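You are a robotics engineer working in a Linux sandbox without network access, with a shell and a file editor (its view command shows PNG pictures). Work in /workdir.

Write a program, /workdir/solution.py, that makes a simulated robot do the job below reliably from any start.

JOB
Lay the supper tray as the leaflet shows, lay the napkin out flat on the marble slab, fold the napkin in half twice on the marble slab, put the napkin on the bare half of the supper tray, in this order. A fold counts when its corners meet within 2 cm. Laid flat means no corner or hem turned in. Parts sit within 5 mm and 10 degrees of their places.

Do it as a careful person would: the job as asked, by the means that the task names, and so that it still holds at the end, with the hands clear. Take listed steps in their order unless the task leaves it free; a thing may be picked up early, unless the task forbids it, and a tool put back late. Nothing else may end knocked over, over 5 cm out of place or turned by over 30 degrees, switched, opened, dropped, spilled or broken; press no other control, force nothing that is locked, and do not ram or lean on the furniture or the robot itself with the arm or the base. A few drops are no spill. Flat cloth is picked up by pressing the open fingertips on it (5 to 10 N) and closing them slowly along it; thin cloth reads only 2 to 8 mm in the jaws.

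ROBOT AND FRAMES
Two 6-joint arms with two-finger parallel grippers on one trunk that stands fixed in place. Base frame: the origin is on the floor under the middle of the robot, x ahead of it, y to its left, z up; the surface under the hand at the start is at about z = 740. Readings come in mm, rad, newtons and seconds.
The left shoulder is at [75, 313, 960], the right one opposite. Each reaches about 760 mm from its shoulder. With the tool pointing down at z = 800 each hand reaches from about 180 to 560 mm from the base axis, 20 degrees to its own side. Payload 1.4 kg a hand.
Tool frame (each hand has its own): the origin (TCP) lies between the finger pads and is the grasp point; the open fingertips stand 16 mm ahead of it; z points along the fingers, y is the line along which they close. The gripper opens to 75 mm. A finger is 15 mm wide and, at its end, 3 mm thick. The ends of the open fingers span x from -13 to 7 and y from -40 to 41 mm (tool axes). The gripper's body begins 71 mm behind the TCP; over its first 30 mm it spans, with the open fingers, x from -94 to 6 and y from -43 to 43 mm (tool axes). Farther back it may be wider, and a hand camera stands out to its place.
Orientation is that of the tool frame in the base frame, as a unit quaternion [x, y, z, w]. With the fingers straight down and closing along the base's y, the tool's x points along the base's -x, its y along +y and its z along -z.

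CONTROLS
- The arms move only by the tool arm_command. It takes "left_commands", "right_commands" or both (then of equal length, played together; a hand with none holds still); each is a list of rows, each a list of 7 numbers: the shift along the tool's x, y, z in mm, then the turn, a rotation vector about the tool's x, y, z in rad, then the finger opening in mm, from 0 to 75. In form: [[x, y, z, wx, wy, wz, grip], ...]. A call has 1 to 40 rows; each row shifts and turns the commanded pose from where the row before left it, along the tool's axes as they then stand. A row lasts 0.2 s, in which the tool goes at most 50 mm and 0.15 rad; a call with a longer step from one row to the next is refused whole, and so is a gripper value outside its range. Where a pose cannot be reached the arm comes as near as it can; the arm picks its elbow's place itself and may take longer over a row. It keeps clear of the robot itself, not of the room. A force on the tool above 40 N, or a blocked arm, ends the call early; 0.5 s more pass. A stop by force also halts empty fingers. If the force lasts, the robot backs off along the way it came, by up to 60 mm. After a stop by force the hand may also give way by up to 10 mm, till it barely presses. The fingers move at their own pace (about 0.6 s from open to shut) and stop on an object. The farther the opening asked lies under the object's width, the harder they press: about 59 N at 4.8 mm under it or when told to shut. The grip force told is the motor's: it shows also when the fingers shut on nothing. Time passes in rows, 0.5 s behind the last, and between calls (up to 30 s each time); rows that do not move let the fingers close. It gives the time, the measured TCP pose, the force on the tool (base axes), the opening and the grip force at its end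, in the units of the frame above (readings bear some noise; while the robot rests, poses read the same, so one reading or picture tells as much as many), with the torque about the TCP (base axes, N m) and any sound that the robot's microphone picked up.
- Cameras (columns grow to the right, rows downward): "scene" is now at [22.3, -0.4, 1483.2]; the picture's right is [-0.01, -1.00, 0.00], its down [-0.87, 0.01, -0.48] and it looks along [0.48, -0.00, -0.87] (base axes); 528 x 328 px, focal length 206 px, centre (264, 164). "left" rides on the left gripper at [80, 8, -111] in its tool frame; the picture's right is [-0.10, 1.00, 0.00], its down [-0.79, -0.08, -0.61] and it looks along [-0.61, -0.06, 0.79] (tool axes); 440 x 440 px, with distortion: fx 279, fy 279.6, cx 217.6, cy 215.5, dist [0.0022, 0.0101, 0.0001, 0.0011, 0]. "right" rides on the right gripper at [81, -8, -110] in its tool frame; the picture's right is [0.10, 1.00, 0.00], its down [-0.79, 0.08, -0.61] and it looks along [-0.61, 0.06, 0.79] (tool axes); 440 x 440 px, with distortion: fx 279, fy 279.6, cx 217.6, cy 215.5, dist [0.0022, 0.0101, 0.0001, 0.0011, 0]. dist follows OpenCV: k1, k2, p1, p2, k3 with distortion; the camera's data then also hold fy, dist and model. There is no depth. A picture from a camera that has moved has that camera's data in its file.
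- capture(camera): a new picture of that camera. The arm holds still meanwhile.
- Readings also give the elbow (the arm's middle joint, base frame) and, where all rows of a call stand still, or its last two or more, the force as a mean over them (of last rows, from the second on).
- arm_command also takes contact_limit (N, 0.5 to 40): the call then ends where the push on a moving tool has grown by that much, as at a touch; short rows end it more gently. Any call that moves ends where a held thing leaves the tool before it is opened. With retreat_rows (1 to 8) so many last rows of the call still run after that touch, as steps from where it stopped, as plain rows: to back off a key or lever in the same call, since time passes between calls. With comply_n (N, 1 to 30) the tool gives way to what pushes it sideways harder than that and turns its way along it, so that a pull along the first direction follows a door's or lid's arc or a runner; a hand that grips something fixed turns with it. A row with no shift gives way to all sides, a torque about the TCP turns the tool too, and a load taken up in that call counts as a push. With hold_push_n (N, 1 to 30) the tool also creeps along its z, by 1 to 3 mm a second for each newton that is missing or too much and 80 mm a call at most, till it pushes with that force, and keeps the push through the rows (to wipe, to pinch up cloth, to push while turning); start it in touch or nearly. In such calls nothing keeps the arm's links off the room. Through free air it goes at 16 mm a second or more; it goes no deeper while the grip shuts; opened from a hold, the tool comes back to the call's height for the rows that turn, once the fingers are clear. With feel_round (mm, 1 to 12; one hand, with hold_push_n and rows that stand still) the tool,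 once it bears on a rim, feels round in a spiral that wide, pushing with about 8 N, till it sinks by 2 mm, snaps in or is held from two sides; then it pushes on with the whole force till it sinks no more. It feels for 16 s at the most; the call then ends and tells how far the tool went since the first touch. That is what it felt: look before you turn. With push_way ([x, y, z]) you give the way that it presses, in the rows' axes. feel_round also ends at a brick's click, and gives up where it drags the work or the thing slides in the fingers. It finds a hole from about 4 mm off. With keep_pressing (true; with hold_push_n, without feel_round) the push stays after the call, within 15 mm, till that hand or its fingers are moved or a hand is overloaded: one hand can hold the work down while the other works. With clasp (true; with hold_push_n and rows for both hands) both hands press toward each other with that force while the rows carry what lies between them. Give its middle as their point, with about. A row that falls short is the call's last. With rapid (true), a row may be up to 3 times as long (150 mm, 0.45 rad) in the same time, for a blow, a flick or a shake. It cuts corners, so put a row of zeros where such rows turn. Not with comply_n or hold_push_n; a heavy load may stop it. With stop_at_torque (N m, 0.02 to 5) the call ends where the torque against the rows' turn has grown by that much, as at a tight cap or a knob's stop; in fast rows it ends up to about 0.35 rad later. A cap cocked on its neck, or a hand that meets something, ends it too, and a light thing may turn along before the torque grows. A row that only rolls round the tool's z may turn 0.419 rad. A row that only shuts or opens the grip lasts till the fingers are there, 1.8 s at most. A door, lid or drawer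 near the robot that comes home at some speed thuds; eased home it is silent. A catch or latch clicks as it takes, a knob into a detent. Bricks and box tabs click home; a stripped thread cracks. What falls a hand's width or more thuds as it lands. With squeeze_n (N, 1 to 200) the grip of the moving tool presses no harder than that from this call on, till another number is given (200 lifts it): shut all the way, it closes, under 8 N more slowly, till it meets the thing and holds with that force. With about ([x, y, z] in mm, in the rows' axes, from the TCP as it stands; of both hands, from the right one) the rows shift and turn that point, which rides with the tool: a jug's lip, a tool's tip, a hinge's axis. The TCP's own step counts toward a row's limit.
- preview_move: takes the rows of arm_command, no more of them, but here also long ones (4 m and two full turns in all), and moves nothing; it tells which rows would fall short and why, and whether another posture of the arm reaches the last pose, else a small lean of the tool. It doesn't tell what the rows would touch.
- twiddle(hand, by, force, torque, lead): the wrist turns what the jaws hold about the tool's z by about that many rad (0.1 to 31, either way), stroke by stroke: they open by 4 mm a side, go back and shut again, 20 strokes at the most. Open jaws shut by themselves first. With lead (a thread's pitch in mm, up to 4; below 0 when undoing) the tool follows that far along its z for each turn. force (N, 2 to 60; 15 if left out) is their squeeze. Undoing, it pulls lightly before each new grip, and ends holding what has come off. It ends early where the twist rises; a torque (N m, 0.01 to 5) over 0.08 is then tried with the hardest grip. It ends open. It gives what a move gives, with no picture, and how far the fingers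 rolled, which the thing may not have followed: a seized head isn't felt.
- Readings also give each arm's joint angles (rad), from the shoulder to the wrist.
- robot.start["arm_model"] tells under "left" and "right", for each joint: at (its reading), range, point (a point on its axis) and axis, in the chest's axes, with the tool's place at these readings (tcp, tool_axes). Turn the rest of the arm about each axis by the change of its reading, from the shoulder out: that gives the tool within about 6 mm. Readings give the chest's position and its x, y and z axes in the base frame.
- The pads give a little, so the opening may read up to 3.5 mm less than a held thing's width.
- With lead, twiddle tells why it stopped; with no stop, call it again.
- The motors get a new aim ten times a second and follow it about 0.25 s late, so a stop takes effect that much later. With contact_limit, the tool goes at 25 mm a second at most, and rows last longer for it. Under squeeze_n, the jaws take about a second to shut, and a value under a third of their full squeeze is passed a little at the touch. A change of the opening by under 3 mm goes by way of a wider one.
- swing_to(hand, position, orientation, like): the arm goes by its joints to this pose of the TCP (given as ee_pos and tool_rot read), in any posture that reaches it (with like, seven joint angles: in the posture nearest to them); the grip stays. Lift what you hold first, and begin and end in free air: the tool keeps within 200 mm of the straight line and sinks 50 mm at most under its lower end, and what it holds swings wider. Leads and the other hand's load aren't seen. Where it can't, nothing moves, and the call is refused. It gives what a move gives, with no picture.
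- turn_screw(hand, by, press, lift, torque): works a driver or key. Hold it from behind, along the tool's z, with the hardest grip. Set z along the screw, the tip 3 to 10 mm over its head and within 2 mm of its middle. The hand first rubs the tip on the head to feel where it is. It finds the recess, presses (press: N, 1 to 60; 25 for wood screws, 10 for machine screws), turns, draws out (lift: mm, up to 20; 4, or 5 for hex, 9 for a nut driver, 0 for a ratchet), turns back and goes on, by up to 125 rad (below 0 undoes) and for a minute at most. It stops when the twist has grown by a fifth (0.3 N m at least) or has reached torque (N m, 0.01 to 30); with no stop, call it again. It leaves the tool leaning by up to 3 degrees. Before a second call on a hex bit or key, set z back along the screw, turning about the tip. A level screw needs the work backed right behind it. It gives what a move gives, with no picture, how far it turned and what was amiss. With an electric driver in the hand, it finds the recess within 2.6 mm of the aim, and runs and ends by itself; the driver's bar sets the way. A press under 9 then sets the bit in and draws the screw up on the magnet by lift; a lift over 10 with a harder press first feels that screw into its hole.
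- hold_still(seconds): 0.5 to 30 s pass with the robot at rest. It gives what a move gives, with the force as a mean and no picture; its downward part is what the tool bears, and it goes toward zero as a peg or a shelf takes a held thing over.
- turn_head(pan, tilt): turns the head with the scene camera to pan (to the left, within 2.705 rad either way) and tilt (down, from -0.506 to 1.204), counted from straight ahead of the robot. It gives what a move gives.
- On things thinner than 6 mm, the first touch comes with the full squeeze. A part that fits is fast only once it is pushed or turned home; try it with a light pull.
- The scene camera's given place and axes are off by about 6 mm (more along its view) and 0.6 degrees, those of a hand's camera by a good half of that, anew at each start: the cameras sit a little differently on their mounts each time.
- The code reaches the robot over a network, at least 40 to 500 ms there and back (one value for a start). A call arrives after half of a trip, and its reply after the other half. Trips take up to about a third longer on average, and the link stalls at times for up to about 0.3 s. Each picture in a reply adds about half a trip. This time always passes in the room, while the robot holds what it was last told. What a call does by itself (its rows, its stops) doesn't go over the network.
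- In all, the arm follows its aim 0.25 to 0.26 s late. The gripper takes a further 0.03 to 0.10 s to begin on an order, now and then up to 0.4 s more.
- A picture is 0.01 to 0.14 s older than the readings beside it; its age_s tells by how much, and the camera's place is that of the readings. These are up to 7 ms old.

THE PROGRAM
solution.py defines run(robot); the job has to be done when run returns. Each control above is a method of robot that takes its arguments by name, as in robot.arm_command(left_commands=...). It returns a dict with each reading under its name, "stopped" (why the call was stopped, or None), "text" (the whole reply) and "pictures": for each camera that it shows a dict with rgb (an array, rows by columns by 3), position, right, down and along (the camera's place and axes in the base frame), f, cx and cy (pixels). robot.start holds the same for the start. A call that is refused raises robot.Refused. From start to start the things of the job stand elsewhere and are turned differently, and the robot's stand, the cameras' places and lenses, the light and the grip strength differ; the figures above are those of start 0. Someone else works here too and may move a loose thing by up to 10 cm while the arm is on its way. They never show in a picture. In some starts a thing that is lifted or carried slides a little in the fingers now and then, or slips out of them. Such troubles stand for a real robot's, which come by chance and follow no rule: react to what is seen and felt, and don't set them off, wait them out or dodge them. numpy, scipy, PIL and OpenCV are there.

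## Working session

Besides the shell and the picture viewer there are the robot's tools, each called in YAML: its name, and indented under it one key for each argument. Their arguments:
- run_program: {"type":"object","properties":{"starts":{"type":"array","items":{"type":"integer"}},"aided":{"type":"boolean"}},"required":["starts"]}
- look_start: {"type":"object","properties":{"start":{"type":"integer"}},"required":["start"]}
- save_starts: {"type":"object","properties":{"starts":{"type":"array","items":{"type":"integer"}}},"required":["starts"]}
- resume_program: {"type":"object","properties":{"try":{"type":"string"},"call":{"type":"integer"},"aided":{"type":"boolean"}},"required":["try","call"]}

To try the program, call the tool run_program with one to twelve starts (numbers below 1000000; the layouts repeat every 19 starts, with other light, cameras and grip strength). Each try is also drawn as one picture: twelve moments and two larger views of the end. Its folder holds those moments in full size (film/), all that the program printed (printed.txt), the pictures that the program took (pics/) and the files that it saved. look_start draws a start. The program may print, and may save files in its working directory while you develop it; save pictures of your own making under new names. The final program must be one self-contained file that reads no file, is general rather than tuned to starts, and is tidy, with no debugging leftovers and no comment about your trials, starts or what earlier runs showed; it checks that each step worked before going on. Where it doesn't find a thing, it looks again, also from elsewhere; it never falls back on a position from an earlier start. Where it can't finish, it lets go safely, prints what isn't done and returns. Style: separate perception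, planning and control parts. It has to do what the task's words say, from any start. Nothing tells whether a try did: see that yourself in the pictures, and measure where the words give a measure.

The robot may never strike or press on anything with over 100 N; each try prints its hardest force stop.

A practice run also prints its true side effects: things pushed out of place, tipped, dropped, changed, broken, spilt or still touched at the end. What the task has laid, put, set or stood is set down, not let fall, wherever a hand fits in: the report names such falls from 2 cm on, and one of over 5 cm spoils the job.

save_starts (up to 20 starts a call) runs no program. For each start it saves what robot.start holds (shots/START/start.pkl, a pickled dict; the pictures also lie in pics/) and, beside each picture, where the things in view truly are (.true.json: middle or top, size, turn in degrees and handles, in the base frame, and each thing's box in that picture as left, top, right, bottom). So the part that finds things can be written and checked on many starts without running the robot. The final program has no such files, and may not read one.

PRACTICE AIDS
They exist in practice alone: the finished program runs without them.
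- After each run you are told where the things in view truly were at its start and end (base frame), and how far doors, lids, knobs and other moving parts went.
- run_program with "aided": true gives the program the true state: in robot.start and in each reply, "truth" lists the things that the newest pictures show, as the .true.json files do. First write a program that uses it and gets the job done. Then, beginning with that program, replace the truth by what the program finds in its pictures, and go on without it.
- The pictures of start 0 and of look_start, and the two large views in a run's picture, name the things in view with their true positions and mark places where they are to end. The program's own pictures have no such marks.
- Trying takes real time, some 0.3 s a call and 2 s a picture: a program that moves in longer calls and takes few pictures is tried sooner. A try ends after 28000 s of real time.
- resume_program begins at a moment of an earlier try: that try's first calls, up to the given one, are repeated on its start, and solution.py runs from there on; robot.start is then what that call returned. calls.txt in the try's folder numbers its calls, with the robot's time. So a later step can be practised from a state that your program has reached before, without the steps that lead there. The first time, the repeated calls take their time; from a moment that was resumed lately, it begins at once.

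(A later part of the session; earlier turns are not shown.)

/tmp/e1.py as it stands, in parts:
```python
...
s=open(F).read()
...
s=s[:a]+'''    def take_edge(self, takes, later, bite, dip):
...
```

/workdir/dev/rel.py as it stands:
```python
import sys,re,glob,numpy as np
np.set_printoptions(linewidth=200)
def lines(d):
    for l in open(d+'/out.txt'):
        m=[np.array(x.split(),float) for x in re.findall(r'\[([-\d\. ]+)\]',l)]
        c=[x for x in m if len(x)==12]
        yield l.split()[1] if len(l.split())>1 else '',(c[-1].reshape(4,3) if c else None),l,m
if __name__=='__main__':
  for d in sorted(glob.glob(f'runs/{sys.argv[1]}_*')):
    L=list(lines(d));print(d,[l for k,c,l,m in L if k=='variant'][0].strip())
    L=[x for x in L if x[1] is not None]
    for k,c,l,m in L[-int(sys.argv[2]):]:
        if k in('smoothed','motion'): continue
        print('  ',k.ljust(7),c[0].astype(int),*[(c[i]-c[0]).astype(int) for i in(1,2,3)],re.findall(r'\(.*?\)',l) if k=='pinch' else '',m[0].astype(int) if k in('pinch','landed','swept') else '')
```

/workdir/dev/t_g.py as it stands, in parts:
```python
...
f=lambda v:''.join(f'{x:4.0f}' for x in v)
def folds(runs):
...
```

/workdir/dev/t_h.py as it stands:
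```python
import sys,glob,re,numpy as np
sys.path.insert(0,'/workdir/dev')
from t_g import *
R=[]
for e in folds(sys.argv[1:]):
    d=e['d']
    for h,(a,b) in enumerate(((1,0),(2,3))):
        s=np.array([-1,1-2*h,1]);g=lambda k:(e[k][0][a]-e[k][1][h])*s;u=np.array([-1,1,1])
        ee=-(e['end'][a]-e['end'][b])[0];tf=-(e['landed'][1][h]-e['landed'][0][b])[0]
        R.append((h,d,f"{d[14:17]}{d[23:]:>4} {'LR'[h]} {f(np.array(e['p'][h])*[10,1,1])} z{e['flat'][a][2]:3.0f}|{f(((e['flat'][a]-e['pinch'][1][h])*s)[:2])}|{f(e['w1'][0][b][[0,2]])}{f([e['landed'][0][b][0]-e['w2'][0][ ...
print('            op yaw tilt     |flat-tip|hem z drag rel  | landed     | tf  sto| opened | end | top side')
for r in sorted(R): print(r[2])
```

```bash
cd /workdir; cat dev/t_g.py; python3 dev/t_g.py 042 044 048 049 050 051 2>&1 | cut -c1-200 | head -90
```

```text
import sys,glob,re,numpy as np
sys.path.insert(0,'/workdir/dev')
from rel import lines
f=lambda v:''.join(f'{x:4.0f}' for x in v)
def folds(runs):
 for n in runs:
  for d in sorted(glob.glob(f'/workdir/runs/{n}_*')):
    I=None;e={'d':d}
    try:
     for k,c,l,m in lines(d):
        if c is not None: C=c
        if k=='STAGE' and 'flat' in l and I is None: I=np.argsort(np.arctan2(*(C-C.mean(0))[:,1::-1].T)%(2*np.pi));e['flat']=C[I];continue
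        if I is None: continue
        c=C[I]
        if k=='LOOK' and 'landed' not in e: e['flat']=c
        if k=='pinch': e['p']=[[float(v) for v in x.split(',')] for x in re.findall(r'\((.*?)\)',l)];e.pop('w1',0)
        if k=='watch': k='w2' if 'w1' in e else 'w1'
        if k in('pinch','w1','w2','landed'): e[k]=c,[x for x in m if len(x)==6][0].reshape(2,3),int(l.split()[0]),float(l.split()[-1])
        if k in('opened','risen','smoothed'): e[k]=c
        if k=='LOOK': e['top']=float(l.split()[-1])-740;e['sides']=m[0]
        if k=='STAGE' and 'fold1' in l: e['end']=c;break
    except IndexError: continue
    if 'end' in e and 'w2' in e: yield e
if __name__=='__main__':
  R=[]
  for e in folds(sys.argv[1:]):
    d=e['d']
    for h,(a,b) in enumerate(((1,0),(2,3))):
        s=np.array([1,1-2*h,1]);g=lambda k:(e[k][0][a]-e[k][1][h])*s
        ee=(e['end'][a]-e['end'][b])[0];tf=(e['landed'][1][h]-e['landed'][0][b])[0]
        R.append((h,ee-tf,f"{d[14:17]}{d[23:]:>4} {'LR'[h]} {f(np.array(e['p'][h])*[10,1,1])} z{e['flat'][a][2]:3.0f}|{f(((e['flat'][a]-e['pinch'][1][h])*s)[:2])}|{f([(e['pinch'][0][b]-e['pinch'][1][h])[0],(e['w1'][0][b]-e['w1'][1][h])[0],e['w1'][1][h][2]])}|{f(g('w1'))}|{f(g('landed'))}|{f([tf,ee,ee-tf,e['top'],e['sides'][2-2*h]])}"))
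  print('            op yaw tilt     |flat-tip|F0  F1  z   | w1 corner  | landed     | tf   e stored top side')
  for r in sorted(R): print(r[2])
            op yaw tilt     |flat-tip|F0  F1  z   | w1 corner  | landed     | tf   e stored top side
049 403 L   17  93   0 z 15| -12  24| 249 150 125|  -2  10  25|  -3   8  26| -20 -72 -52  21 132
044 212 L   15  88   0 z 15| -11  20| 251 144 125|   0   8  20|   1   8  21| -26 -77 -51  22 132
048 368 L   17  94   0 z 14|  -4  15| 249 160 125|   0   9  17|   1   8  17| -28 -75 -47  20 131
050 436 L   18  92  -5 z 16|  -9  13| 249 161 126|  -1   8  18|   1   6  20| -21 -56 -35  33 133
051 437 L   19 -85  -4 z 12| -26  14| 249 167 123|   1  13  15|   1  14  14| -15  -5  10  26 144
050 418 L   17  92  -4 z 15| -12  14| 256 164 124|  -5  12  14|  -5  13  15| -23 -12  11  20 143
042 115 L   17  88   0 z 13| -17  17| 259 193 139|  -1  16  16|   0  14  15| -26 -13  13  16 148
042 132 L   19  92   0 z 16|  -4  10| 265 198 137|   0  10  16|   2   7  16| -24 -10  14  26 143
049 402 L   18  92   0 z 13| -18  18| 261 168 124|   0  15  14|   1  12  15| -22  -7  15  15 144
042 119 L   17  87  -5 z 12| -21  23| 263 194 139|  -6  22  15|  -5  21  15| -18  -2  16  22 144
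048 369 L   18 -88   0 z 15| -15  21| 256 171 126|   4  17  16|   3  18  15| -21  -5  16  21 141
042 130 L   16  91  -5 z 16|  -9  18| 261 196 142|  -1  17  15|   1  15  14| -26  -9  17  21 144
049 412 L   16  94   0 z 13| -21  17| 251 163 126|  -3  12  16|  -4  12  16| -14   3  17  22 144
044 236 L   17 -88   0 z 15|  -6  16| 262 177 122|   2  14  16|   1  15  17| -32 -14  18  16 150
048 388 L   18 -85   0 z 16|  -9  15| 253 177 127|   0  12  14|   0  12  15| -23  -5  18  16 145
049 409 L   16  92  -5 z 13| -20  16| 258 174 124|   1   9  14|   2   8  14| -22  -4  18  21 138
049 416 L   16  93   0 z 12| -18  17| 257 163 126|  -2  12  15|  -2  12  16| -19  -1  18  27 146
050 423 L   18  87   0 z 15| -24  27| 251 163 126|  -5  21  16|  -5  21  18| -17   1  18  15 146
050 434 L   18  82  -4 z 16| -14  17| 253 162 125|  -1  17  13|   0  17  14| -18   0  18  22 140
042 126 L   19  84   0 z 11| -16  15| 263 200 140|  -1  13  15|   0   9  16| -22  -3  19  15 142
044 216 L   15  86   0 z 15|  -7  16| 266 172 125|   1  15  14|   2  14  14| -31 -12  19  15 149
048 345 L   16  96   0 z 15| -12  16| 258 171 124|  -2  15  14|   0  15  15| -24  -5  19  16 146
044 230 L   15  99   0 z 16|  -8  10| 265 175 123|   2   9  16|   3   7  15| -29  -9  20  22 144
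044 273 L   15  93   0 z 13| -20  11| 254 172 123|  -1  11  16|  -1   9  15| -21  -1  20  22 147
044 211 L   18  93   0 z 15|  -6  12| 265 175 124|   4   7  13|   4   6  14| -31 -10  21  27 145
048 344 L   15  96   0 z 17|  -6  11| 261 172 125|   2   8  16|   1   8  17| -26  -5  21  21 145
049 413 L   17  97   0 z 16| -12  10| 258 168 126|   0   9  14|   1   8  16| -22  -1  21  22 141
050 421 L   16  95   0 z 17|  -9  18| 264 167 123|   0  12  17|  -1  11  18| -22  -1  21  26 139
050 432 L   14  91   0 z 16|  -9  10| 261 171 125|   2   9  15|   4   6  15| -25  -4  21  17 142
049 401 L   16  96   0 z 13| -16   7| 259 167 124|   3   9  14|   4   6  15| -27  -5  22  26 142
049 406 L   17  94   0 z 14| -16  16| 256 169 125|  -1  15  15|  -1  13  15| -19   3  22  21 141
049 410 L   19  87   0 z  2| -22  17| 260 153 124|   0  10   0|   0   9   1| -26  -4  22  15 147
042 129 L   17  87   0 z  2| -24  21| 256 196 143|   2  11  16|   2   6  16| -30  -7  23  16 144
044 235 L   17  90   0 z 15|  -9  17| 255 165 125|   1  14  17|   1  14  17| -29  -6  23  16 145
051 444 L   14  84   0 z 16|  -6  17| 258 157 126|   2  13  14|   2  13  14| -19   4  23  21 142
042 123 L   16  91   0 z 17| -17   8| 246 173 138|  -1  -5  16|  -1  -9  17| -15   9  24  19 138
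048 382 L   17  94   0 z 17|  -7  10| 264 172 126|   5   5  15|   4   6  15| -23   1  24  16 144
042 120 L   17  86  -5 z 15|  -3   7| 270 200 139|   5   7  13|   6   4  12| -30  -5  25  22 134
044 254 L   19  93   0 z 17| -13  17| 252 167 123|   0  11  20|   0   8  20| -29  -4  25  22 144
048 364 L   16  91   0 z 13| -17  19| 260 164 125|   1  14  14|  -1  11  15| -20   5  25  22 138
048 387 L   16  95   0 z 16| -12  14| 258 169 125|   0  10  16|  -1  10  16| -28  -1  27  22 149
050 419 L   17  90   0 z 13| -19  19| 252 156 127|   0  12  19|   0  12  19| -29  -2  27  17 142
049 408 L   17 102   0 z 11| -27  14| 242 154 123|  -4  13  19|  -4  12  20| -19   9  28  19 141
044 231 L   15  90   0 z 15| -15  17| 246 157 126|  -1  12  18|   1  10  19| -27   2  29  22 142
048 350 L   16 -87   0 z 12| -15   9| 263 169 126|   0   7  16|   1   6  16| -30  -1  29  23 143
044 217 L   16 -87   0 z 15| -13  12| 246 160 125|   2   3  21|   0   3  21| -26   4  30  21 140
050 433 L   20  91   0 z 15|  -4  18| 259 169 125|   1  15  15|   1  14  16| -18  12  30  29 137
042 118 L   16  93  -5 z 16| -13  12| 243 184 141|   0   6  20|   0   2  20| -30   1  31  21 139
044 255 L   19 -88   5 z 18| -19  10| 250 160 127|   2   5  26|   1   4  26| -26   5  31  20 137
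048 383 L   18  93   0 z 11| -22  16| 253 159 126|  -2  16  13|  -2  14  14|  -9  22  31  18 146
044 274 L   16 -88   5 z 16| -15  20| 254 169 125|   1   7  16|   0   7  17| -30   2  32  22 142
048 349 L   16  93   0 z 12| -18  14| 253 160 125|   0   9  20|   0   8  20| -28   5  33  23 136
048 363 L   18  96   0 z 13| -16  10| 259 166 126|   3  10  14|   2   7  15| -17  16  33  22 141
051 439 L   17  94   0 z 14| -14   6| 261 167 126|   3   2  16|   2  -1  17| -18  16  34  18 142
049 407 L   19 -89   0 z 15| -16  15| 256 150 124|   2  12  10|   0  12  10| -34   6  40  36 132
051 446 L   18  84   0 z 23| -25  13| 228 137 127|  -4   8  33|  -5   7  32| -26  20  46  17 142
050 424 L   17  86  -4 z 16| -10   7| 255 153 125|   3   5  13|   2   1  15| -44   4  48  15 147
051 448 L   19  91  -5 z 16| -13  22| 254 153 124|  -1  10  21|   0  11  23| -43  11  54  18 143
049 407 R   19  87  15 z  1| -24  15| 236 131 128|   2  14   8|   4  16   9| -22 -45 -23  36 112
050 419 R   17  89  19 z  4| -12  29| 252 157 127|  -1  33   9|  10  32   9| -19  -1  18  17 146
042 126 R   19  85   4 z  1| -16   7| 248 187 139|   3   1   0|   2   2   0| -21  -1  20  15 149
044 231 R   18  91  34 z  1| -16  19| 250 144 128|   3  18  -2|   2  20  -3| -22  -2  20  22 142
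050 418 R   17  93  15 z  1| -16  20| 247 153 127|  -3  32   8| -14  21   7| -22  -1  21  20 142
048 350 R   16  94  15 z  1|  -7  34| 259 165 127|   0  34  10|  -6  32  10| -27  -4  23  23 146
042 123 R   81  83   9 z  7| -21   8| 253 175 145|  -6  11  17|  -7  15   8| -22   2  24  19 138
042 119 R   13  84   5 z 16| -17   3| 257 181 144| -10  -5  -5|   0 -17  -9| -25   0  25  22 135
048 364 R   18  91  35 z  1| -19  24| 253 144 129| -10  16  -2| -11  19  -4| -27  -2  25  22 148
051 448 R   19  90  10 z  1| -19  14| 244 141 127|   1   6  -1|   1   7  -1| -17   8  25  18 135
042 115 R   16  87   5 z  7| -13  14| 262 191 140|   0  14  12|  -2  14  11| -25   1  26  16 145
042 132 R   15  92   5 z  1| -15  17| 260 196 139|   4  10  -1|  -1  12  -3| -31  -5  26  26 144
044 255 R   16  94   9 z  1| -20  27| 251 151 127| -13  23  24| -13  22  25| -32  -3  29  20 143
049 408 R   17  86  39 z  5| -18  22| 252 144 129|  15  12  12|   7  24  10| -26   3  29  19 143
049 412 R   19  94  35 z  1| -17  29| 250 142 130|  -1  19  14|   1  20  16| -19  10  29  22 136
044 230 R   18  97  44 z  1| -11  33| 264 160 129|   7  29  -3|   3  29   4| -32  -2  30  22 138
049 410 R   16  88  10 z  5| -16  22| 258 167 124|  10  26   7|  -1  32  11| -28   2  30  15 144
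049 416 R   17  92  15 z  1| -20  21| 254 149 124|  -2   9  11|   0  12  12| -28   2  30  27 145
050 434 R   18  92  14 z  2| -23  22| 255 160 125| -12  19  -1| -15  18  -1| -26   4  30  22 140
049 409 R   16  91  20 z  1| -14  25| 255 161 127|   3  11  11|   2  14  11| -28   3  31  21 146
044 216 R   18  94  29 z  5| -22  20| 249 152 128|   2  23   0|   1  23   0| -28   4  32  15 140
044 274 R   18  89   5 z  1| -20  29| 252 152 127|  -4  14 -11|  -4  16 -11| -26   7  33  22 136
049 402 R   18  89  34 z  3| -20  25| 254 155 126|   4  26   1|   3  28   0| -28   5  33  15 140
044 235 R   20  90  34 z 17| -15  25| 255 150 131|   3  21   3|   3  22   4| -25   9  34  16 141
044 236 R   17  88  15 z  4| -11  25| 258 165 128|   3  26  11|   3  26  12| -27   7  34  16 140
044 254 R   17  91  34 z  1| -20  20| 262 159 128|   2  23  -1|   0  23   1| -31   3  34  22 139
050 421 R   18  91  40 z  6| -17  24| 257 149 129|   3  16  12|   2  18  12| -29   5  34  26 143
051 437 R   19  95  14 z  1| -19  18| 246 142 127|  -2  11  -2|  -1  12  -1| -25   9  34  26 139
048 345 R   19  97  45 z  1| -20  29| 254 153 128|  -9  20  -4|  -7  24  -5| -30   5  35  16 136
051 446 R   17  89  19 z 10| -25  -1| 253 148 122|  -7   1   7|  -8   1   7| -23  12  35  17 138
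048 387 R   16  93  40 z  5| -18  25| 259 152 129|  -2  15   7|  -5  14   8| -29   7  36  22 135
```

```bash
cd /workdir; python3 dev/t_g.py 042 044 048 049 050 051 2>&1 | cut -c1-200 | tail -n +91; python3 dev/t_h.py 052 | cut -c1-220
```

```text
049 401 R   20  94  40 z  1| -15  41| 260 155 126|  -5  27  -7|  -6  30  -5| -29   7  36  26 140
042 130 R   19  93   0 z  1| -27  10| 248 182 142|   2   8   2|   0   9   2| -25  13  38  21 140
044 211 R   17  92  40 z  2| -11  31| 259 152 132|  -7  15   5| -10  17   3| -31   7  38  27 140
048 349 R   21  91  35 z  9| -16  31| 254 155 128|   4  27   5|   6  30   5| -24  14  38  23 138
048 369 R   18  89  15 z  6| -22  28| 255 155 127|  14  21  11|   8  27  13| -28  10  38  21 139
048 388 R   18  91  15 z  5| -17  20| 250 151 126|   2  19   5|   3  20   7| -25  13  38  16 140
042 129 R   17  86   4 z  1| -22   9| 254 182 137|   4   6   1|   2   5  -1| -30   9  39  16 139
044 273 R   18  91  39 z  2| -14  26| 252 139 128|   3  15  14|   3  15  14| -28  11  39  22 138
050 423 R   22  91  19 z 17| -22   8| 253 149 127|  -5  10  16|  -3  11  18| -27  15  42  15 133
050 432 R   19  91  24 z 13| -22  26| 248 148 127|   4  27   0|   3  28   0| -24  18  42  17 138
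044 217 R   18  91  15 z  1| -14  32| 256 151 127|   3  18  12|   2  21  12| -33  11  44  21 136
050 424 R   17  90  25 z  5| -17  29| 261 154 127|   6  23   1|   5  25  -2| -26  20  46  15 149
042 118 R   20  92   5 z  8| -18  15| 253 180 139|   2   9   1|   2  11  -1| -32  18  50  21 137
048 344 R   18  96  45 z  1|  -9  31| 264 161 130|  -7  19   4|  -9  19   3| -42   8  50  21 135
048 382 R   17  95  39 z  1| -13  34| 263 163 126|  -1  30  -8|   0  34  -5| -39  11  50  16 134
044 212 R   15  88  35 z 11| -16  28| 244 133 132|   5  13 -13|  11  14  -9| -15  38  53  22 130
049 413 R   20  96  40 z  1| -13  32| 258 150 130|  -1  18   6|  -4  17   8| -26  27  53  22 140
050 436 R   18  92  24 z  1| -15  28| 256 157 128|  -8  21  -5|  -8  23  -3| -29  25  54  33 121
051 444 R   18  84  20 z  7| -20  17| 250 138 126|  -9  22   9|  -9  23  10| -28  26  54  21 140
049 406 R   20  96  34 z  1| -20  24| 260 151 129|   2   9   4|   3  11   3| -39  17  56  21 138
051 439 R   17  92  34 z  8| -13  18| 263 159 131|   7  25  19|   2  24  20| -33  24  57  18 146
048 363 R   18  95  45 z  3| -11  39| 268 158 132|  16  26 -11|  17  28  -1| -44  15  59  22 135
048 368 R   17  94  40 z  3| -17  29| 254 144 128|  17  19   5|  13  13   9| -31  30  61  20 133
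048 383 R   16  94  40 z 14| -17  28| 258 151 130|   1  20   4|   1  21   3| -39  23  62  18 139
049 403 R   17  93  30 z  1| -21  19| 252 140 127|   0  13   2|   2  16  -4| -27  35  62  21 124
042 120 R   20  84   0 z  5| -11  19| 252 177 145|   5   6   6|   3   8   5| -33  30  63  22 148
050 433 R   16  90  25 z  1| -17  26| 261 157 126|   1  17  13|   2  17  14| -48  23  71  29 157
            op yaw tilt     |flat-tip|hem z drag rel  | landed     | tf  sto| opened | end | top side
052 458 L   17  93   0 z 12|  12   7| 332   1  -1   1|   5   8  15|  -6  17|  11   5   8|  11   5   8|  23 147
052 459 L   16  93   0 z 16|  13  13| 339   1  -2   0|   8   5  18| -14  25|  11  -2  12|  11  -2  12|  23 138
052 463 L   18  94   0 z 13|  20   7| 320   1  -1   0|   5   8  14| -16  17|   1   0  11|   1   0  11|  28 140
052 464 L   17 -89   0 z 16|  11  14| 326   1   0   0|   3   6  18|  -7  16|   9   1  10|   9   1  10|  25 141
052 478 L   16  92   0 z 15|  11   9| 322   1   0  -1|   6  11  14| -21  12|  -9  10  13|  -9  10  13|  27 143
052 482 L   15  93   0 z 12|  19   9| 325   1  -1   0|   4   8  13|  -8  15|   7   4   9|   7   4   9|  26 146
052 483 L   17 -89   0 z 16|  11  14| 330   1   0  -1|   4  10  14| -14  14|  -0   9  13|  -0   9  13|  26 138
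052 501 L   17  95   0 z 13|  20   7| 321   1  -8   0|   5   8  15| -24  16|  -8   2  10|  -8   2  10|  26 143
052 502 L   17 -90   0 z 18|  12  11| 328   1  -4   0|   5   3  21| -12  21|   9   8  12|   9   8  12|  25 140
052 458 R   17  90   4 z  1|  16  15| 366   1   0  -1|  -4  12   1| -10   3|  -7   0   4|  -7   0   4|  23 136
052 459 R   20  96   5 z  1|  16  19| 363   1   0   0|  -4  14  -2| -21  24|   3   0   2|   3   0   2|  23 136
052 463 R   19  95   4 z  1|  22  17| 355   1  -1  -4|  -2  13   2| -18   4| -14  -4   6| -14  -4   6|  28 142
052 464 R   17  90  10 z  1|   7  20| 317   1   0  -1|   4  21   9| -15  13|  -2  -8   0|  -2  -8   0|  25 137
052 478 R   16  92   5 z  1|  23  21| 363   1   0  -5|  16  18  -1|  -9  18|   9 -17  13|   9 -17  13|  27 144
052 482 R   19  93   5 z  1|  18  18| 363   0   0   3|  -2   9   1|  -9  15|   6 -15   2|   6 -15   2|  26 137
052 483 R   20  89  10 z  4|  19  14| 360   2  -5  -1|  -3   9   2|  -7  20|  13   2   0|  13   2   0|  26 143
052 501 R   17  94   5 z  1|  20  17| 322   1   0  -1|  -0  10   2| -37  15| -22  -9   0| -22  -9   0|  26 154
052 502 R   17  83  10 z 27|  14   3| 346   1   0   0|  -1   7   3|  -5  20|  15   0   1|  15   0   1|  25 146
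```

```bash
cd /workdir; cat > dev/t_j.py <<'E'
import sys;sys.path.insert(0,'/workdir/dev')
from t_g import *
R=[]
for e in folds(sys.argv[1:]):
    if 'risen' not in e: continue
    d=e['d']
    for h,(a,b) in enumerate(((1,0),(2,3))):
        st=[e['landed'][0],e['opened'],e['risen'],e['end']]
        top=np.diff([s[a][0] for s in st]);bot=np.diff([s[b][0] for s in st])
        ee=(e['end'][a]-e['end'][b])[0];tf=(e['landed'][1][h]-e['landed'][0][b])[0]
        R.append((h,ee-tf,f"{d[14:17]}{d[23:]:>4} {'LR'[h]} tilt{e['p'][h][2]:3.0f} tipz{e['landed'][1][h][2]:3.0f} c-t{(st[0][a]-e['landed'][1][h])[0]:3.0f}| top{f(top)} | bot{f(bot)} | z{f([s[a][2] for s in st])} | {f([tf,ee,ee-tf])}"))
for r in sorted(R): print(r[2])
E
python3 dev/t_j.py 042 044 048 049 050 051
```

```text
049 403 L tilt  0 tipz 20 c-t -3| top  21 -70  -5 | bot   0   0  -5 | z  46  30   8   8 |  -20 -72 -52
044 212 L tilt  0 tipz 15 c-t  1| top  20 -72  -4 | bot  -1   0  -3 | z  36  23   9   8 |  -26 -77 -51
048 368 L tilt  0 tipz 17 c-t  1| top  21 -69  -3 | bot   0   0  -3 | z  34  20  11   9 |  -28 -75 -47
050 436 L tilt -5 tipz 18 c-t  1| top  20 -64  46 | bot  -1   0  39 | z  38  26  12   6 |  -21 -56 -35
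051 437 L tilt -4 tipz 18 c-t  1| top  12   0 -11 | bot   0   0  -8 | z  32   3   3   1 |  -15  -5  10
050 418 L tilt -4 tipz 17 c-t -5| top  20   0  -5 | bot   0   0  -1 | z  32   1   1   1 |  -23 -12  11
042 115 L tilt  0 tipz 15 c-t  0| top  20   0  -8 | bot   1   0  -2 | z  30   4   4   3 |  -26 -13  13
042 132 L tilt  0 tipz 15 c-t  2| top  20   0  -9 | bot   1   0  -2 | z  31   5   5   2 |  -24 -10  14
049 402 L tilt  0 tipz 18 c-t  1| top  20   0  -2 | bot   1   0   3 | z  33   2   2   1 |  -22  -7  15
042 119 L tilt -5 tipz 15 c-t -5| top  22   0  -7 | bot   0   0  -6 | z  30   1   1   1 |  -18  -2  16
048 369 L tilt  0 tipz 19 c-t  3| top  17   0   4 | bot   0   0   8 | z  34   9   9   3 |  -21  -5  16
042 130 L tilt -5 tipz 21 c-t  1| top  19   0  -5 | bot   0   0  -2 | z  35   1   1   1 |  -26  -9  17
049 412 L tilt  0 tipz 18 c-t -4| top  22   0   4 | bot   0   0   5 | z  34   1   1   1 |  -14   3  17
044 236 L tilt  0 tipz 18 c-t  1| top  21   0  -6 | bot   0   0  -2 | z  35   1   1   1 |  -32 -14  18
048 388 L tilt  0 tipz 19 c-t  0| top  22   0  -5 | bot   0   0  -1 | z  34   6   6   3 |  -23  -5  18
049 409 L tilt -5 tipz 17 c-t  2| top  18   0   7 | bot   1   0   8 | z  31   5   5   3 |  -22  -4  18
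049 416 L tilt  0 tipz 17 c-t -2| top  22   0  13 | bot   0   0  15 | z  33   2   2   2 |  -19  -1  18
050 423 L tilt  0 tipz 17 c-t -5| top  24   0  15 | bot   0   0  16 | z  35   6   5   3 |  -17   1  18
050 434 L tilt -4 tipz 17 c-t  0| top  21   0  -3 | bot   1   0  -1 | z  31  15  15   2 |  -18   0  18
042 126 L tilt  0 tipz 18 c-t  0| top  23   0  -6 | bot   1   0  -3 | z  34   4   4   3 |  -22  -3  19
044 216 L tilt  0 tipz 18 c-t  2| top  18   0  24 | bot   1   0  24 | z  32   1   1   1 |  -31 -12  19
048 345 L tilt  0 tipz 16 c-t  0| top  20   0  -6 | bot   0   0  -5 | z  31   5   5   3 |  -24  -5  19
044 230 L tilt  0 tipz 18 c-t  3| top  20   0  -4 | bot   0   0  -1 | z  33   2   2   1 |  -29  -9  20
044 273 L tilt  0 tipz 18 c-t -1| top  23   0   1 | bot   1   0   2 | z  33   2   2   1 |  -21  -1  20
044 211 L tilt  0 tipz 18 c-t  4| top  19   0  -7 | bot   0   0  -5 | z  32   5   5   2 |  -31 -10  21
048 344 L tilt  0 tipz 17 c-t  1| top  24   0 -10 | bot   0   0  -6 | z  34   2   2   1 |  -26  -5  21
049 413 L tilt  0 tipz 17 c-t  1| top  24   0  10 | bot   1   0  13 | z  33   3   3   1 |  -22  -1  21
050 421 L tilt  0 tipz 16 c-t -1| top  23   0   7 | bot   1   0   7 | z  34   4   4   1 |  -22  -1  21
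050 432 L tilt  0 tipz 19 c-t  4| top  20   0  -2 | bot   0   0   1 | z  34   1   1   1 |  -25  -4  21
049 401 L tilt  0 tipz 16 c-t  4| top  21   0  -2 | bot   0   0   1 | z  31   3   3   2 |  -27  -5  22
049 406 L tilt  0 tipz 16 c-t -1| top  25   0   3 | bot   0   0   5 | z  31   1   1   1 |  -19   3  22
049 410 L tilt  0 tipz 18 c-t  0| top  15   0  10 | bot   0   0   3 | z  19  15  15  15 |  -26  -4  22
042 129 L tilt  0 tipz 18 c-t  2| top  25   0  10 | bot   0   1  13 | z  34   3   3   2 |  -30  -7  23
044 235 L tilt  0 tipz 18 c-t  1| top  24   0  11 | bot   0   0  13 | z  35   8   8   2 |  -29  -6  23
051 444 L tilt  0 tipz 17 c-t  2| top  23   0  -7 | bot   1   0  -6 | z  31   1   1   2 |  -19   4  23
042 123 L tilt  0 tipz 16 c-t -1| top  -2  -2  26 | bot   0   0  -3 | z  33  37  38   2 |  -15   9  24
048 382 L tilt  0 tipz 16 c-t  4| top  20   0  -5 | bot   0   0  -5 | z  31   1   1   1 |  -23   1  24
042 120 L tilt -5 tipz 16 c-t  6| top  15 -10  13 | bot   0   0  -1 | z  28  28  35   1 |  -30  -5  25
044 254 L tilt  0 tipz 18 c-t  0| top  26   0   3 | bot   0   0   4 | z  38   1   1   1 |  -29  -4  25
048 364 L tilt  0 tipz 15 c-t -1| top  26   0  -3 | bot   0   0  -3 | z  30   3   3   2 |  -20   5  25
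048 387 L tilt  0 tipz 17 c-t -1| top  27   0  28 | bot   0   0  27 | z  33   1   1   1 |  -28  -1  27
050 419 L tilt  0 tipz 18 c-t  0| top  30   0   1 | bot   0   0   4 | z  37  10  10   3 |  -29  -2  27
049 408 L tilt  0 tipz 17 c-t -4| top  30   0  -4 | bot   0   0  -6 | z  37   5   5   3 |  -19   9  28
044 231 L tilt  0 tipz 18 c-t  1| top  30   0   3 | bot   1   0   4 | z  37   3   3   3 |  -27   2  29
048 350 L tilt  0 tipz 19 c-t  1| top  28   0   5 | bot   0   0   5 | z  35   2   2   2 |  -30  -1  29
044 217 L tilt  0 tipz 18 c-t  0| top  31   0   4 | bot   0   0   5 | z  39   4   4   1 |  -26   4  30
050 433 L tilt  0 tipz 16 c-t  1| top  26   0   4 | bot   0   0   1 | z  32  21  21   1 |  -18  12  30
042 118 L tilt -5 tipz 18 c-t  0| top  30   0  20 | bot   0   0  19 | z  38   3   3   1 |  -30   1  31
044 255 L tilt  5 tipz 18 c-t  1| top  31   0  11 | bot   0   0  12 | z  44   1   1   1 |  -26   5  31
048 383 L tilt  0 tipz 19 c-t -2| top  20   1   9 | bot   0   0  -3 | z  33  29  28   2 |   -9  22  31
044 274 L tilt  5 tipz 18 c-t  0| top  29   0   2 | bot   0   0  -1 | z  35   2   2   1 |  -30   2  32
048 349 L tilt  0 tipz 22 c-t  0| top  32   0  -2 | bot   0   0  -3 | z  42   1   1   1 |  -28   5  33
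048 363 L tilt  0 tipz 16 c-t  2| top  22  -6  14 | bot   0   0  -1 | z  31  26  30   1 |  -17  16  33
051 439 L tilt  0 tipz 18 c-t  2| top  20  -8  17 | bot   0   0  -3 | z  35  27  33   1 |  -18  16  34
049 407 L tilt  0 tipz 15 c-t  0| top   7 -13  44 | bot   0   0  -2 | z  25  24  19  36 |  -34   6  40
051 446 L tilt  0 tipz 17 c-t -5| top  42   6   4 | bot   0   1   0 | z  49  28   1   1 |  -26  20  46
050 424 L tilt -4 tipz 16 c-t  2| top  36  12  24 | bot   0   1  25 | z  31  32  13   4 |  -44   4  48
051 448 L tilt -5 tipz 17 c-t  0| top  36  13   6 | bot   0   0   1 | z  40  39  10   1 |  -43  11  54
049 407 R tilt 15 tipz 20 c-t  4| top   2 -36  14 | bot   0  -1   8 | z  29  38   2   2 |  -22 -45 -23
050 419 R tilt 19 tipz 20 c-t 10| top  13   0  -3 | bot   2   0   0 | z  29  23  23  17 |  -19  -1  18
042 126 R tilt  4 tipz 16 c-t  2| top  15   0   6 | bot   0   0   3 | z  16  23  23  15 |  -21  -1  20
044 231 R tilt 34 tipz 15 c-t  2| top  12   0  15 | bot   6   0   3 | z  12  21  21  16 |  -22  -2  20
050 418 R tilt 15 tipz 19 c-t-14| top  39   0  -4 | bot   1   0  -1 | z  26  21  21  14 |  -22  -1  21
048 350 R tilt 15 tipz 17 c-t -6| top  31   0  -6 | bot   1   0  -5 | z  27  23  23  14 |  -27  -4  23
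042 123 R tilt  9 tipz 14 c-t -7| top  17   7  10 | bot   0   4  -1 | z  22  11  13  10 |  -22   2  24
042 119 R tilt  5 tipz 14 c-t  0| top  27   1  -6 | bot   1   0  -4 | z   5   3   2   2 |  -25   0  25
048 364 R tilt 35 tipz 16 c-t-11| top  37   0  -2 | bot   0   0  -1 | z  12  14  14  13 |  -27  -2  25
051 448 R tilt 10 tipz 19 c-t  1| top  10   0  24 | bot   6   0   4 | z  18  31  31  17 |  -17   8  25
042 115 R tilt  5 tipz 16 c-t -2| top  25   1  -2 | bot   1   0  -5 | z  27  11  11   8 |  -25   1  26
042 132 R tilt  5 tipz 14 c-t -1| top   6  15   9 | bot  -1   0   4 | z  11  10   2   4 |  -31  -5  26
044 255 R tilt  9 tipz 18 c-t-13| top  36   9  -4 | bot   0   1  -2 | z  43  34  19  15 |  -32  -3  29
049 408 R tilt 39 tipz 18 c-t  7| top  28  -3   1 | bot   8  -1  -3 | z  28  14  13  10 |  -26   3  29
049 412 R tilt 35 tipz 19 c-t  1| top  29   0   6 | bot   2   0   5 | z  35  19  19  10 |  -19  10  29
044 230 R tilt 44 tipz 18 c-t  3| top  24   0   6 | bot   6   0  -3 | z  22  14  14  18 |  -32  -2  30
049 410 R tilt 10 tipz 16 c-t -1| top  26   0  -2 | bot   0   0  -7 | z  27  13  13  12 |  -28   2  30
049 416 R tilt 15 tipz 18 c-t  0| top  22   0   2 | bot   1   0  -7 | z  30  22  22   7 |  -28   2  30
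050 434 R tilt 14 tipz 17 c-t-15| top  44   0  -2 | bot   1   0  -4 | z  16  14  14  11 |  -26   4  30
049 409 R tilt 20 tipz 16 c-t  2| top  33   0  -4 | bot   1   0  -1 | z  27  14  14   7 |  -28   3  31
044 216 R tilt 29 tipz 22 c-t  1| top  25   0   1 | bot   2   0  -7 | z  22  19  19  14 |  -28   4  32
044 274 R tilt  5 tipz 17 c-t -4| top  30   0   5 | bot   2   0  -4 | z   6  22  22  17 |  -26   7  33
049 402 R tilt 34 tipz 17 c-t  3| top  19   0  11 | bot   2   0  -2 | z  17  25  25  15 |  -28   5  33
044 235 R tilt 34 tipz 21 c-t  3| top  29   2   1 | bot   2   2  -3 | z  25  22  16  12 |  -25   9  34
044 236 R tilt 15 tipz 19 c-t  3| top  30   0   2 | bot   3   0  -2 | z  31  14  14  11 |  -27   7  34
044 254 R tilt 34 tipz 15 c-t  0| top  16   0  14 | bot  -1   0  -3 | z  16  18  18  15 |  -31   3  34
050 421 R tilt 40 tipz 18 c-t  2| top  27   0  12 | bot   0   0   7 | z  30  26  26  11 |  -29   5  34
051 437 R tilt 14 tipz 16 c-t -1| top  20   0  16 | bot   1   0   0 | z  15  25  25  16 |  -25   9  34
048 345 R tilt 45 tipz 13 c-t -7| top  33   0   6 | bot   1   0  -4 | z   8  18  18  16 |  -30   5  35
051 446 R tilt 19 tipz 17 c-t -8| top  31  10   0 | bot   0   1  -3 | z  24  30   8   4 |  -23  12  35
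048 387 R tilt 40 tipz 19 c-t -5| top  34   0   7 | bot   3   0  -3 | z  27  26  26   7 |  -29   7  36
049 401 R tilt 40 tipz 18 c-t -6| top  40   0   3 | bot   2   0  -1 | z  13  20  20  13 |  -29   7  36
042 130 R tilt  0 tipz 22 c-t  0| top  30  -3   7 | bot   3  -2  -5 | z  24  17  19  14 |  -25  13  38
044 211 R tilt 40 tipz 18 c-t-10| top   9  36   1 | bot   1   4  -7 | z  21  26  26  10 |  -31   7  38
048 349 R tilt 35 tipz 24 c-t  6| top  26   0  12 | bot   3   0   3 | z  29  24  24  12 |  -24  14  38
048 369 R tilt 15 tipz 18 c-t  8| top  23   7   1 | bot   0   1   0 | z  31  25  17   8 |  -28  10  38
048 388 R tilt 15 tipz 19 c-t  3| top  33   2   4 | bot   3   1   0 | z  26  20  17   2 |  -25  13  38
042 129 R tilt  4 tipz 11 c-t  2| top  20   0  19 | bot   2   0   0 | z  10  21  20  16 |  -30   9  39
044 273 R tilt 39 tipz 18 c-t  3| top  19   0  13 | bot   0   0  -4 | z  32  30  30  11 |  -28  11  39
050 423 R tilt 19 tipz 18 c-t -3| top  32   3   4 | bot   0   0  -6 | z  36  31  22   8 |  -27  15  42
050 432 R tilt 24 tipz 20 c-t  3| top  23   0  13 | bot   3   0  -6 | z  20  25  25  17 |  -24  18  42
044 217 R tilt 15 tipz 18 c-t  2| top  -2  27  10 | bot   0   0  -7 | z  30  28  30  12 |  -33  11  44
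050 424 R tilt 25 tipz 19 c-t  5| top  28   2   3 | bot   4   0 -12 | z  17  20  21  11 |  -26  20  46
042 118 R tilt  5 tipz 18 c-t  2| top  23  -1  21 | bot   1   0  -6 | z  17  22  21   8 |  -32  18  50
048 344 R tilt 45 tipz 20 c-t -9| top  40   0  18 | bot   0   0  -1 | z  23  28  28   9 |  -42   8  50
048 382 R tilt 39 tipz 19 c-t  0| top  36   0  13 | bot  -1   0   0 | z  14  14  13   8 |  -39  11  50
044 212 R tilt 35 tipz 21 c-t 11| top   3   0  43 | bot   0   0   4 | z  12  11  12   5 |  -15  38  53
049 413 R tilt 40 tipz 20 c-t -4| top  35   0  16 | bot   0   0  -6 | z  28  26  26   1 |  -26  27  53
050 436 R tilt 24 tipz 19 c-t -8| top   5   0  54 | bot   1   0  -4 | z  16   3   3  33 |  -29  25  54
051 444 R tilt 20 tipz 19 c-t -9| top  24  37  -1 | bot  -1   1  -3 | z  29  46  14  10 |  -28  26  54
049 406 R tilt 34 tipz 15 c-t  3| top  21  19   8 | bot   0   0  -5 | z  18  21  14  13 |  -39  17  56
051 439 R tilt 34 tipz 18 c-t  2| top   1  50   6 | bot   1   0   1 | z  38  37  29   3 |  -33  24  57
048 363 R tilt 45 tipz 16 c-t 17| top  14   1  21 | bot   0   0  -6 | z  15   9   8   5 |  -44  15  59
048 368 R tilt 40 tipz 17 c-t 13| top  10   4  30 | bot   0   0  -4 | z  26  18  25   2 |  -31  30  61
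048 383 R tilt 40 tipz 17 c-t  1| top  23   4  28 | bot   0   0  -6 | z  20  10   9   1 |  -39  23  62
049 403 R tilt 30 tipz 19 c-t  2| top  16  -3  43 | bot   0   0  -4 | z  15  16  17   3 |  -27  35  62
042 120 R tilt  0 tipz 18 c-t  3| top   5  -1  50 | bot   0   0  -6 | z  23  12  13  12 |  -33  30  63
050 433 R tilt 25 tipz 17 c-t  2| top  30   0  34 | bot   0   0  -5 | z  31  12  12   6 |  -48  23  71
```

```bash
cd /workdir; for r in 036 038 040 041 042; do f=$(ls -d runs/${r}_* | head -1)/solution.py; echo == $r; grep -n "lift=\|lift = \|self.fold(hands.both" $f | head -3 | cut -c1-220; done; python3 dev/t_g.py 036 037 038 039 040 041 043 2>&1 | grep ' R \|op yaw' | cut -c1-200; grep -h "watch\|hung\|apex" runs/052_start{458,463,501,502}/out.txt | cut -c1-170 | head -24
```

```text
== 036
147:            lift = np.arccos((abs(upper) ** 2 + abs(span) ** 2 - abs(fore) ** 2) / (2 * abs(upper * span)))
2148:        hems, forward = self.fold(hands.both, [(3, 0, 16), (0, 3, 12)], [(0, 25, 0), (0, 80, 0), (0, 140, 0)],
== 038
147:            lift = np.arccos((abs(upper) ** 2 + abs(span) ** 2 - abs(fore) ** 2) / (2 * abs(upper * span)))
2154:        hems, forward = self.fold(hands.both, [(3, 0, 16), (0, 3, 12)], [(0, 25, 0), (0, 80, 0), (0, 140, 0)],
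== 040
147:            lift = np.arccos((abs(upper) ** 2 + abs(span) ** 2 - abs(fore) ** 2) / (2 * abs(upper * span)))
2154:        hems, forward = self.fold(hands.both, [(3, 0, 16), (0, 3, 12)], [(0, 25, 0), (0, 80, 0), (0, 140, 0)],
== 041
147:            lift = np.arccos((abs(upper) ** 2 + abs(span) ** 2 - abs(fore) ** 2) / (2 * abs(upper * span)))
2154:        hems, forward = self.fold(hands.both, [(3, 0, 16), (0, 3, 12)], [(0, 25, 0), (0, 80, 0), (0, 140, 0)],
== 042
147:            lift = np.arccos((abs(upper) ** 2 + abs(span) ** 2 - abs(fore) ** 2) / (2 * abs(upper * span)))
2161:        hems, forward = self.fold(hands.both, [(3, 0, 16), (0, 3, 12)], [(0, 25, 0), (0, 80, 0), (0, 140, 0)],
            op yaw tilt     |flat-tip|F0  F1  z   | w1 corner  | landed     | tf   e stored top side
043 193 R   14  86  29 z  3| -18  31| 261 168 129|  -1  29   8|  -2  30   9| -21  -7  14  22 147
036 135 R   19  92   0 z  1| -13  24| 255 185 140|   4  12  11|   3  16   9| -34 -17  17  35 135
036 136 R   17  88   5 z  8| -22  16| 251 183 141|   0  11   0|   0  13  -2| -24  -7  17  23 139
036 121 R   18  86   5 z  1| -19  16| 256 181 140|  -6  17  -3|  -7  19  -5| -31 -12  19  29 138
036 141 R   16  92  10 z  1| -15  20| 260 190 142|   2  10   0|   2  12   0| -29  -8  21  17 143
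036 122 R   17  94  10 z  6|  -9  21| 250 182 141|   3  11   0|   2  14   0| -14   8  22  19 144
043 198 R   16  91  14 z  7| -21  27| 255 163 127|   2  25   9|   0  26   9| -25  -2  23  22 145
036 128 R   17  93   5 z  1| -15  18| 258 194 140|   3  11   2|   5  12  -1| -29  -5  24  25 146
043 179 R   19  89   0 z  1| -22  34| 256 159 126|   2  30   5|   2  30   4| -23   1  24  43  28
036 124 R   18  94   4 z  8| -22  17| 253 194 139|   3  14  12|   0  15  11| -27   2  29  15 143
036 143 R   19  94   0 z  1| -16  20| 249 185 139|   3   9   7|   2  11   6| -29   4  33  20 147
043 197 R   20  84  30 z  8| -21  30| 245 144 128|  -3  30  -1|  -3  30  -1| -22  12  34  20 140
043 160 R   19  88   0 z  1| -11  32| 251 169 127|   3  31   3|   2  32   3| -20  20  40  39  85
036 117 R   16  87   5 z  7| -12  14| 271 200 138|   3  13  12|   0  17   9| -34   8  42  21 139
043 159 R   18  92  40 z 18| -15  23| 263 159 128|   1  30  17|   4  25  21| -33  10  43  15 135
043 173 R   19  97   5 z  7| -12  34| 245 143 126|   6  22   4|   6  24   3| -16  27  43  15 137
043 155 R   18  91  35 z 12| -14  26| 264 159 129|   2  27   1|   4  29   2| -35   9  44  15 142
043 178 R   19  93  39 z  1| -18  30| 253 151 127|  -3  26  -3|  -1  29   0| -25  24  49  21 147
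043 154 R   20  95  45 z  1| -10  38| 266 154 131|  18  20  -2|  16  17  -2| -36  17  53  24 143
043 174 R   17  94  40 z 20| -15  15| 254 147 130|   1  -3  18|   1  -2  18| -24  41  65  15 156
128 hung [309 429 293 310 156 292] [90, 78] [338 404  17 308 437 307 313 144 290 342 134  42] 0.13 1047.0
129 apex [509 430 112 511 155 114] [45.  0. 82.  9.] [335 401   1 507 435 125 518 140 114 365 124   1] 0.63 865.0
132 watch [-9 -2 -4 -6] [416 429  65 425 153  67] [332 401   1 413 436  78 428 141  66 366 124   1] 0.55 818.0
135 watch [-10  -2  -5   0] [362 404  41 402 132  39] [332 401   1 357 412  55 407 121  39 366 124   1] 0.5 795.0
158 watch [ 2 -4] [403 241  82] [331 401   1 320 404   9 346 223  59 364 121   1] 0.42 833.0
160 watch [2 0] [390 352  47] [331 401   1 320 404   9 346 346  15 328 228   7] 0.32 802.0
134 hung [306 390 295 307 116 294] [89, 90] [322 377  18 302 398 308 306 103 294 321  98  45] 0.1 1048.0
135 apex [507 391 114 509 116 115] [45. -0. 82.  9.] [326 372   1 503 396 126 512 102 116 350  90   1] 0.62 866.0
138 watch [ 5  3 -1 -7] [417 392  66 431 116  67] [320 372   1 413 399  80 431 105  69 355  91   1] 0.57 820.0
141 watch [-3 -2  3 -4] [364 371  44 393  98  41] [321 372   1 358 379  57 394  86  43 353  90   1] 0.5 797.0
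161 watch [-2 -4] [389 199  86] [317 356   1 316 353  12 365 182 112 374 175  97] 0.33 861.0
163 watch [-1  2] [374 300  49] [317 356   1 316 353  12 343 308  74 343 299  70] 0.27 824.0
156 hung [307 390 292 308 119 292] [90, 90] [318 388  16 303 398 307 308 111 293 336 118  17] 0.09 1047.0
157 apex [508 389 111 511 117 113] [45.  0. 82.  9.] [324 386   1 504 394 125 512 108 113 321 105   1] 0.66 865.0
160 watch [ 2  0 29 -3] [421 389  65 433 118  68] [321 385   1 416 396  79 431 110  66 322 105   1] 0.6 819.0
163 watch [-3 -3 17 -4] [365 388  42 395 118  42] [317 386   1 359 395  56 394 112  44 323 105   1] 0.55 796.0
186 watch [0 1] [375 215  84] [307 374   1 314 372  11 353 211 117 335 201  87] 0.35 857.0
206 watch [0 2] [366 217  85] [308 373   1 316 369  11 359 213  86 334 113   4] 0.43 844.0
208 watch [-2  7] [358 316  48] [308 373   1 316 369  11 351 311  51 334 132  14] 0.36 802.0
115 hung [306 283 292 308   7 293] [-89, 90] [323 281  25 302 286 313 309   2 295 327   5  42] 0.12 1053.0
116 apex [506 280 113 509   7 112] [44.  0. 81. 17.] [331 280   1 500 284 131 512  -1 114 344   1   1] 0.64 871.0
119 watch [ 3 10 -1 -1] [412 284  66 423   6  68] [328 281   1 406 286  86 424  -1  71 346   1   1] 0.55 826.0
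122 watch [-2  8 -2  3] [362 283  43 376   8  43] [328 281   1 355 285  63 376   1  46 346   1   1] 0.48 803.0
172 watch [-5  0] [368 100  84] [322 253   1 313 257  13 351  71  82 361  86  88] 0.33 849.0
```

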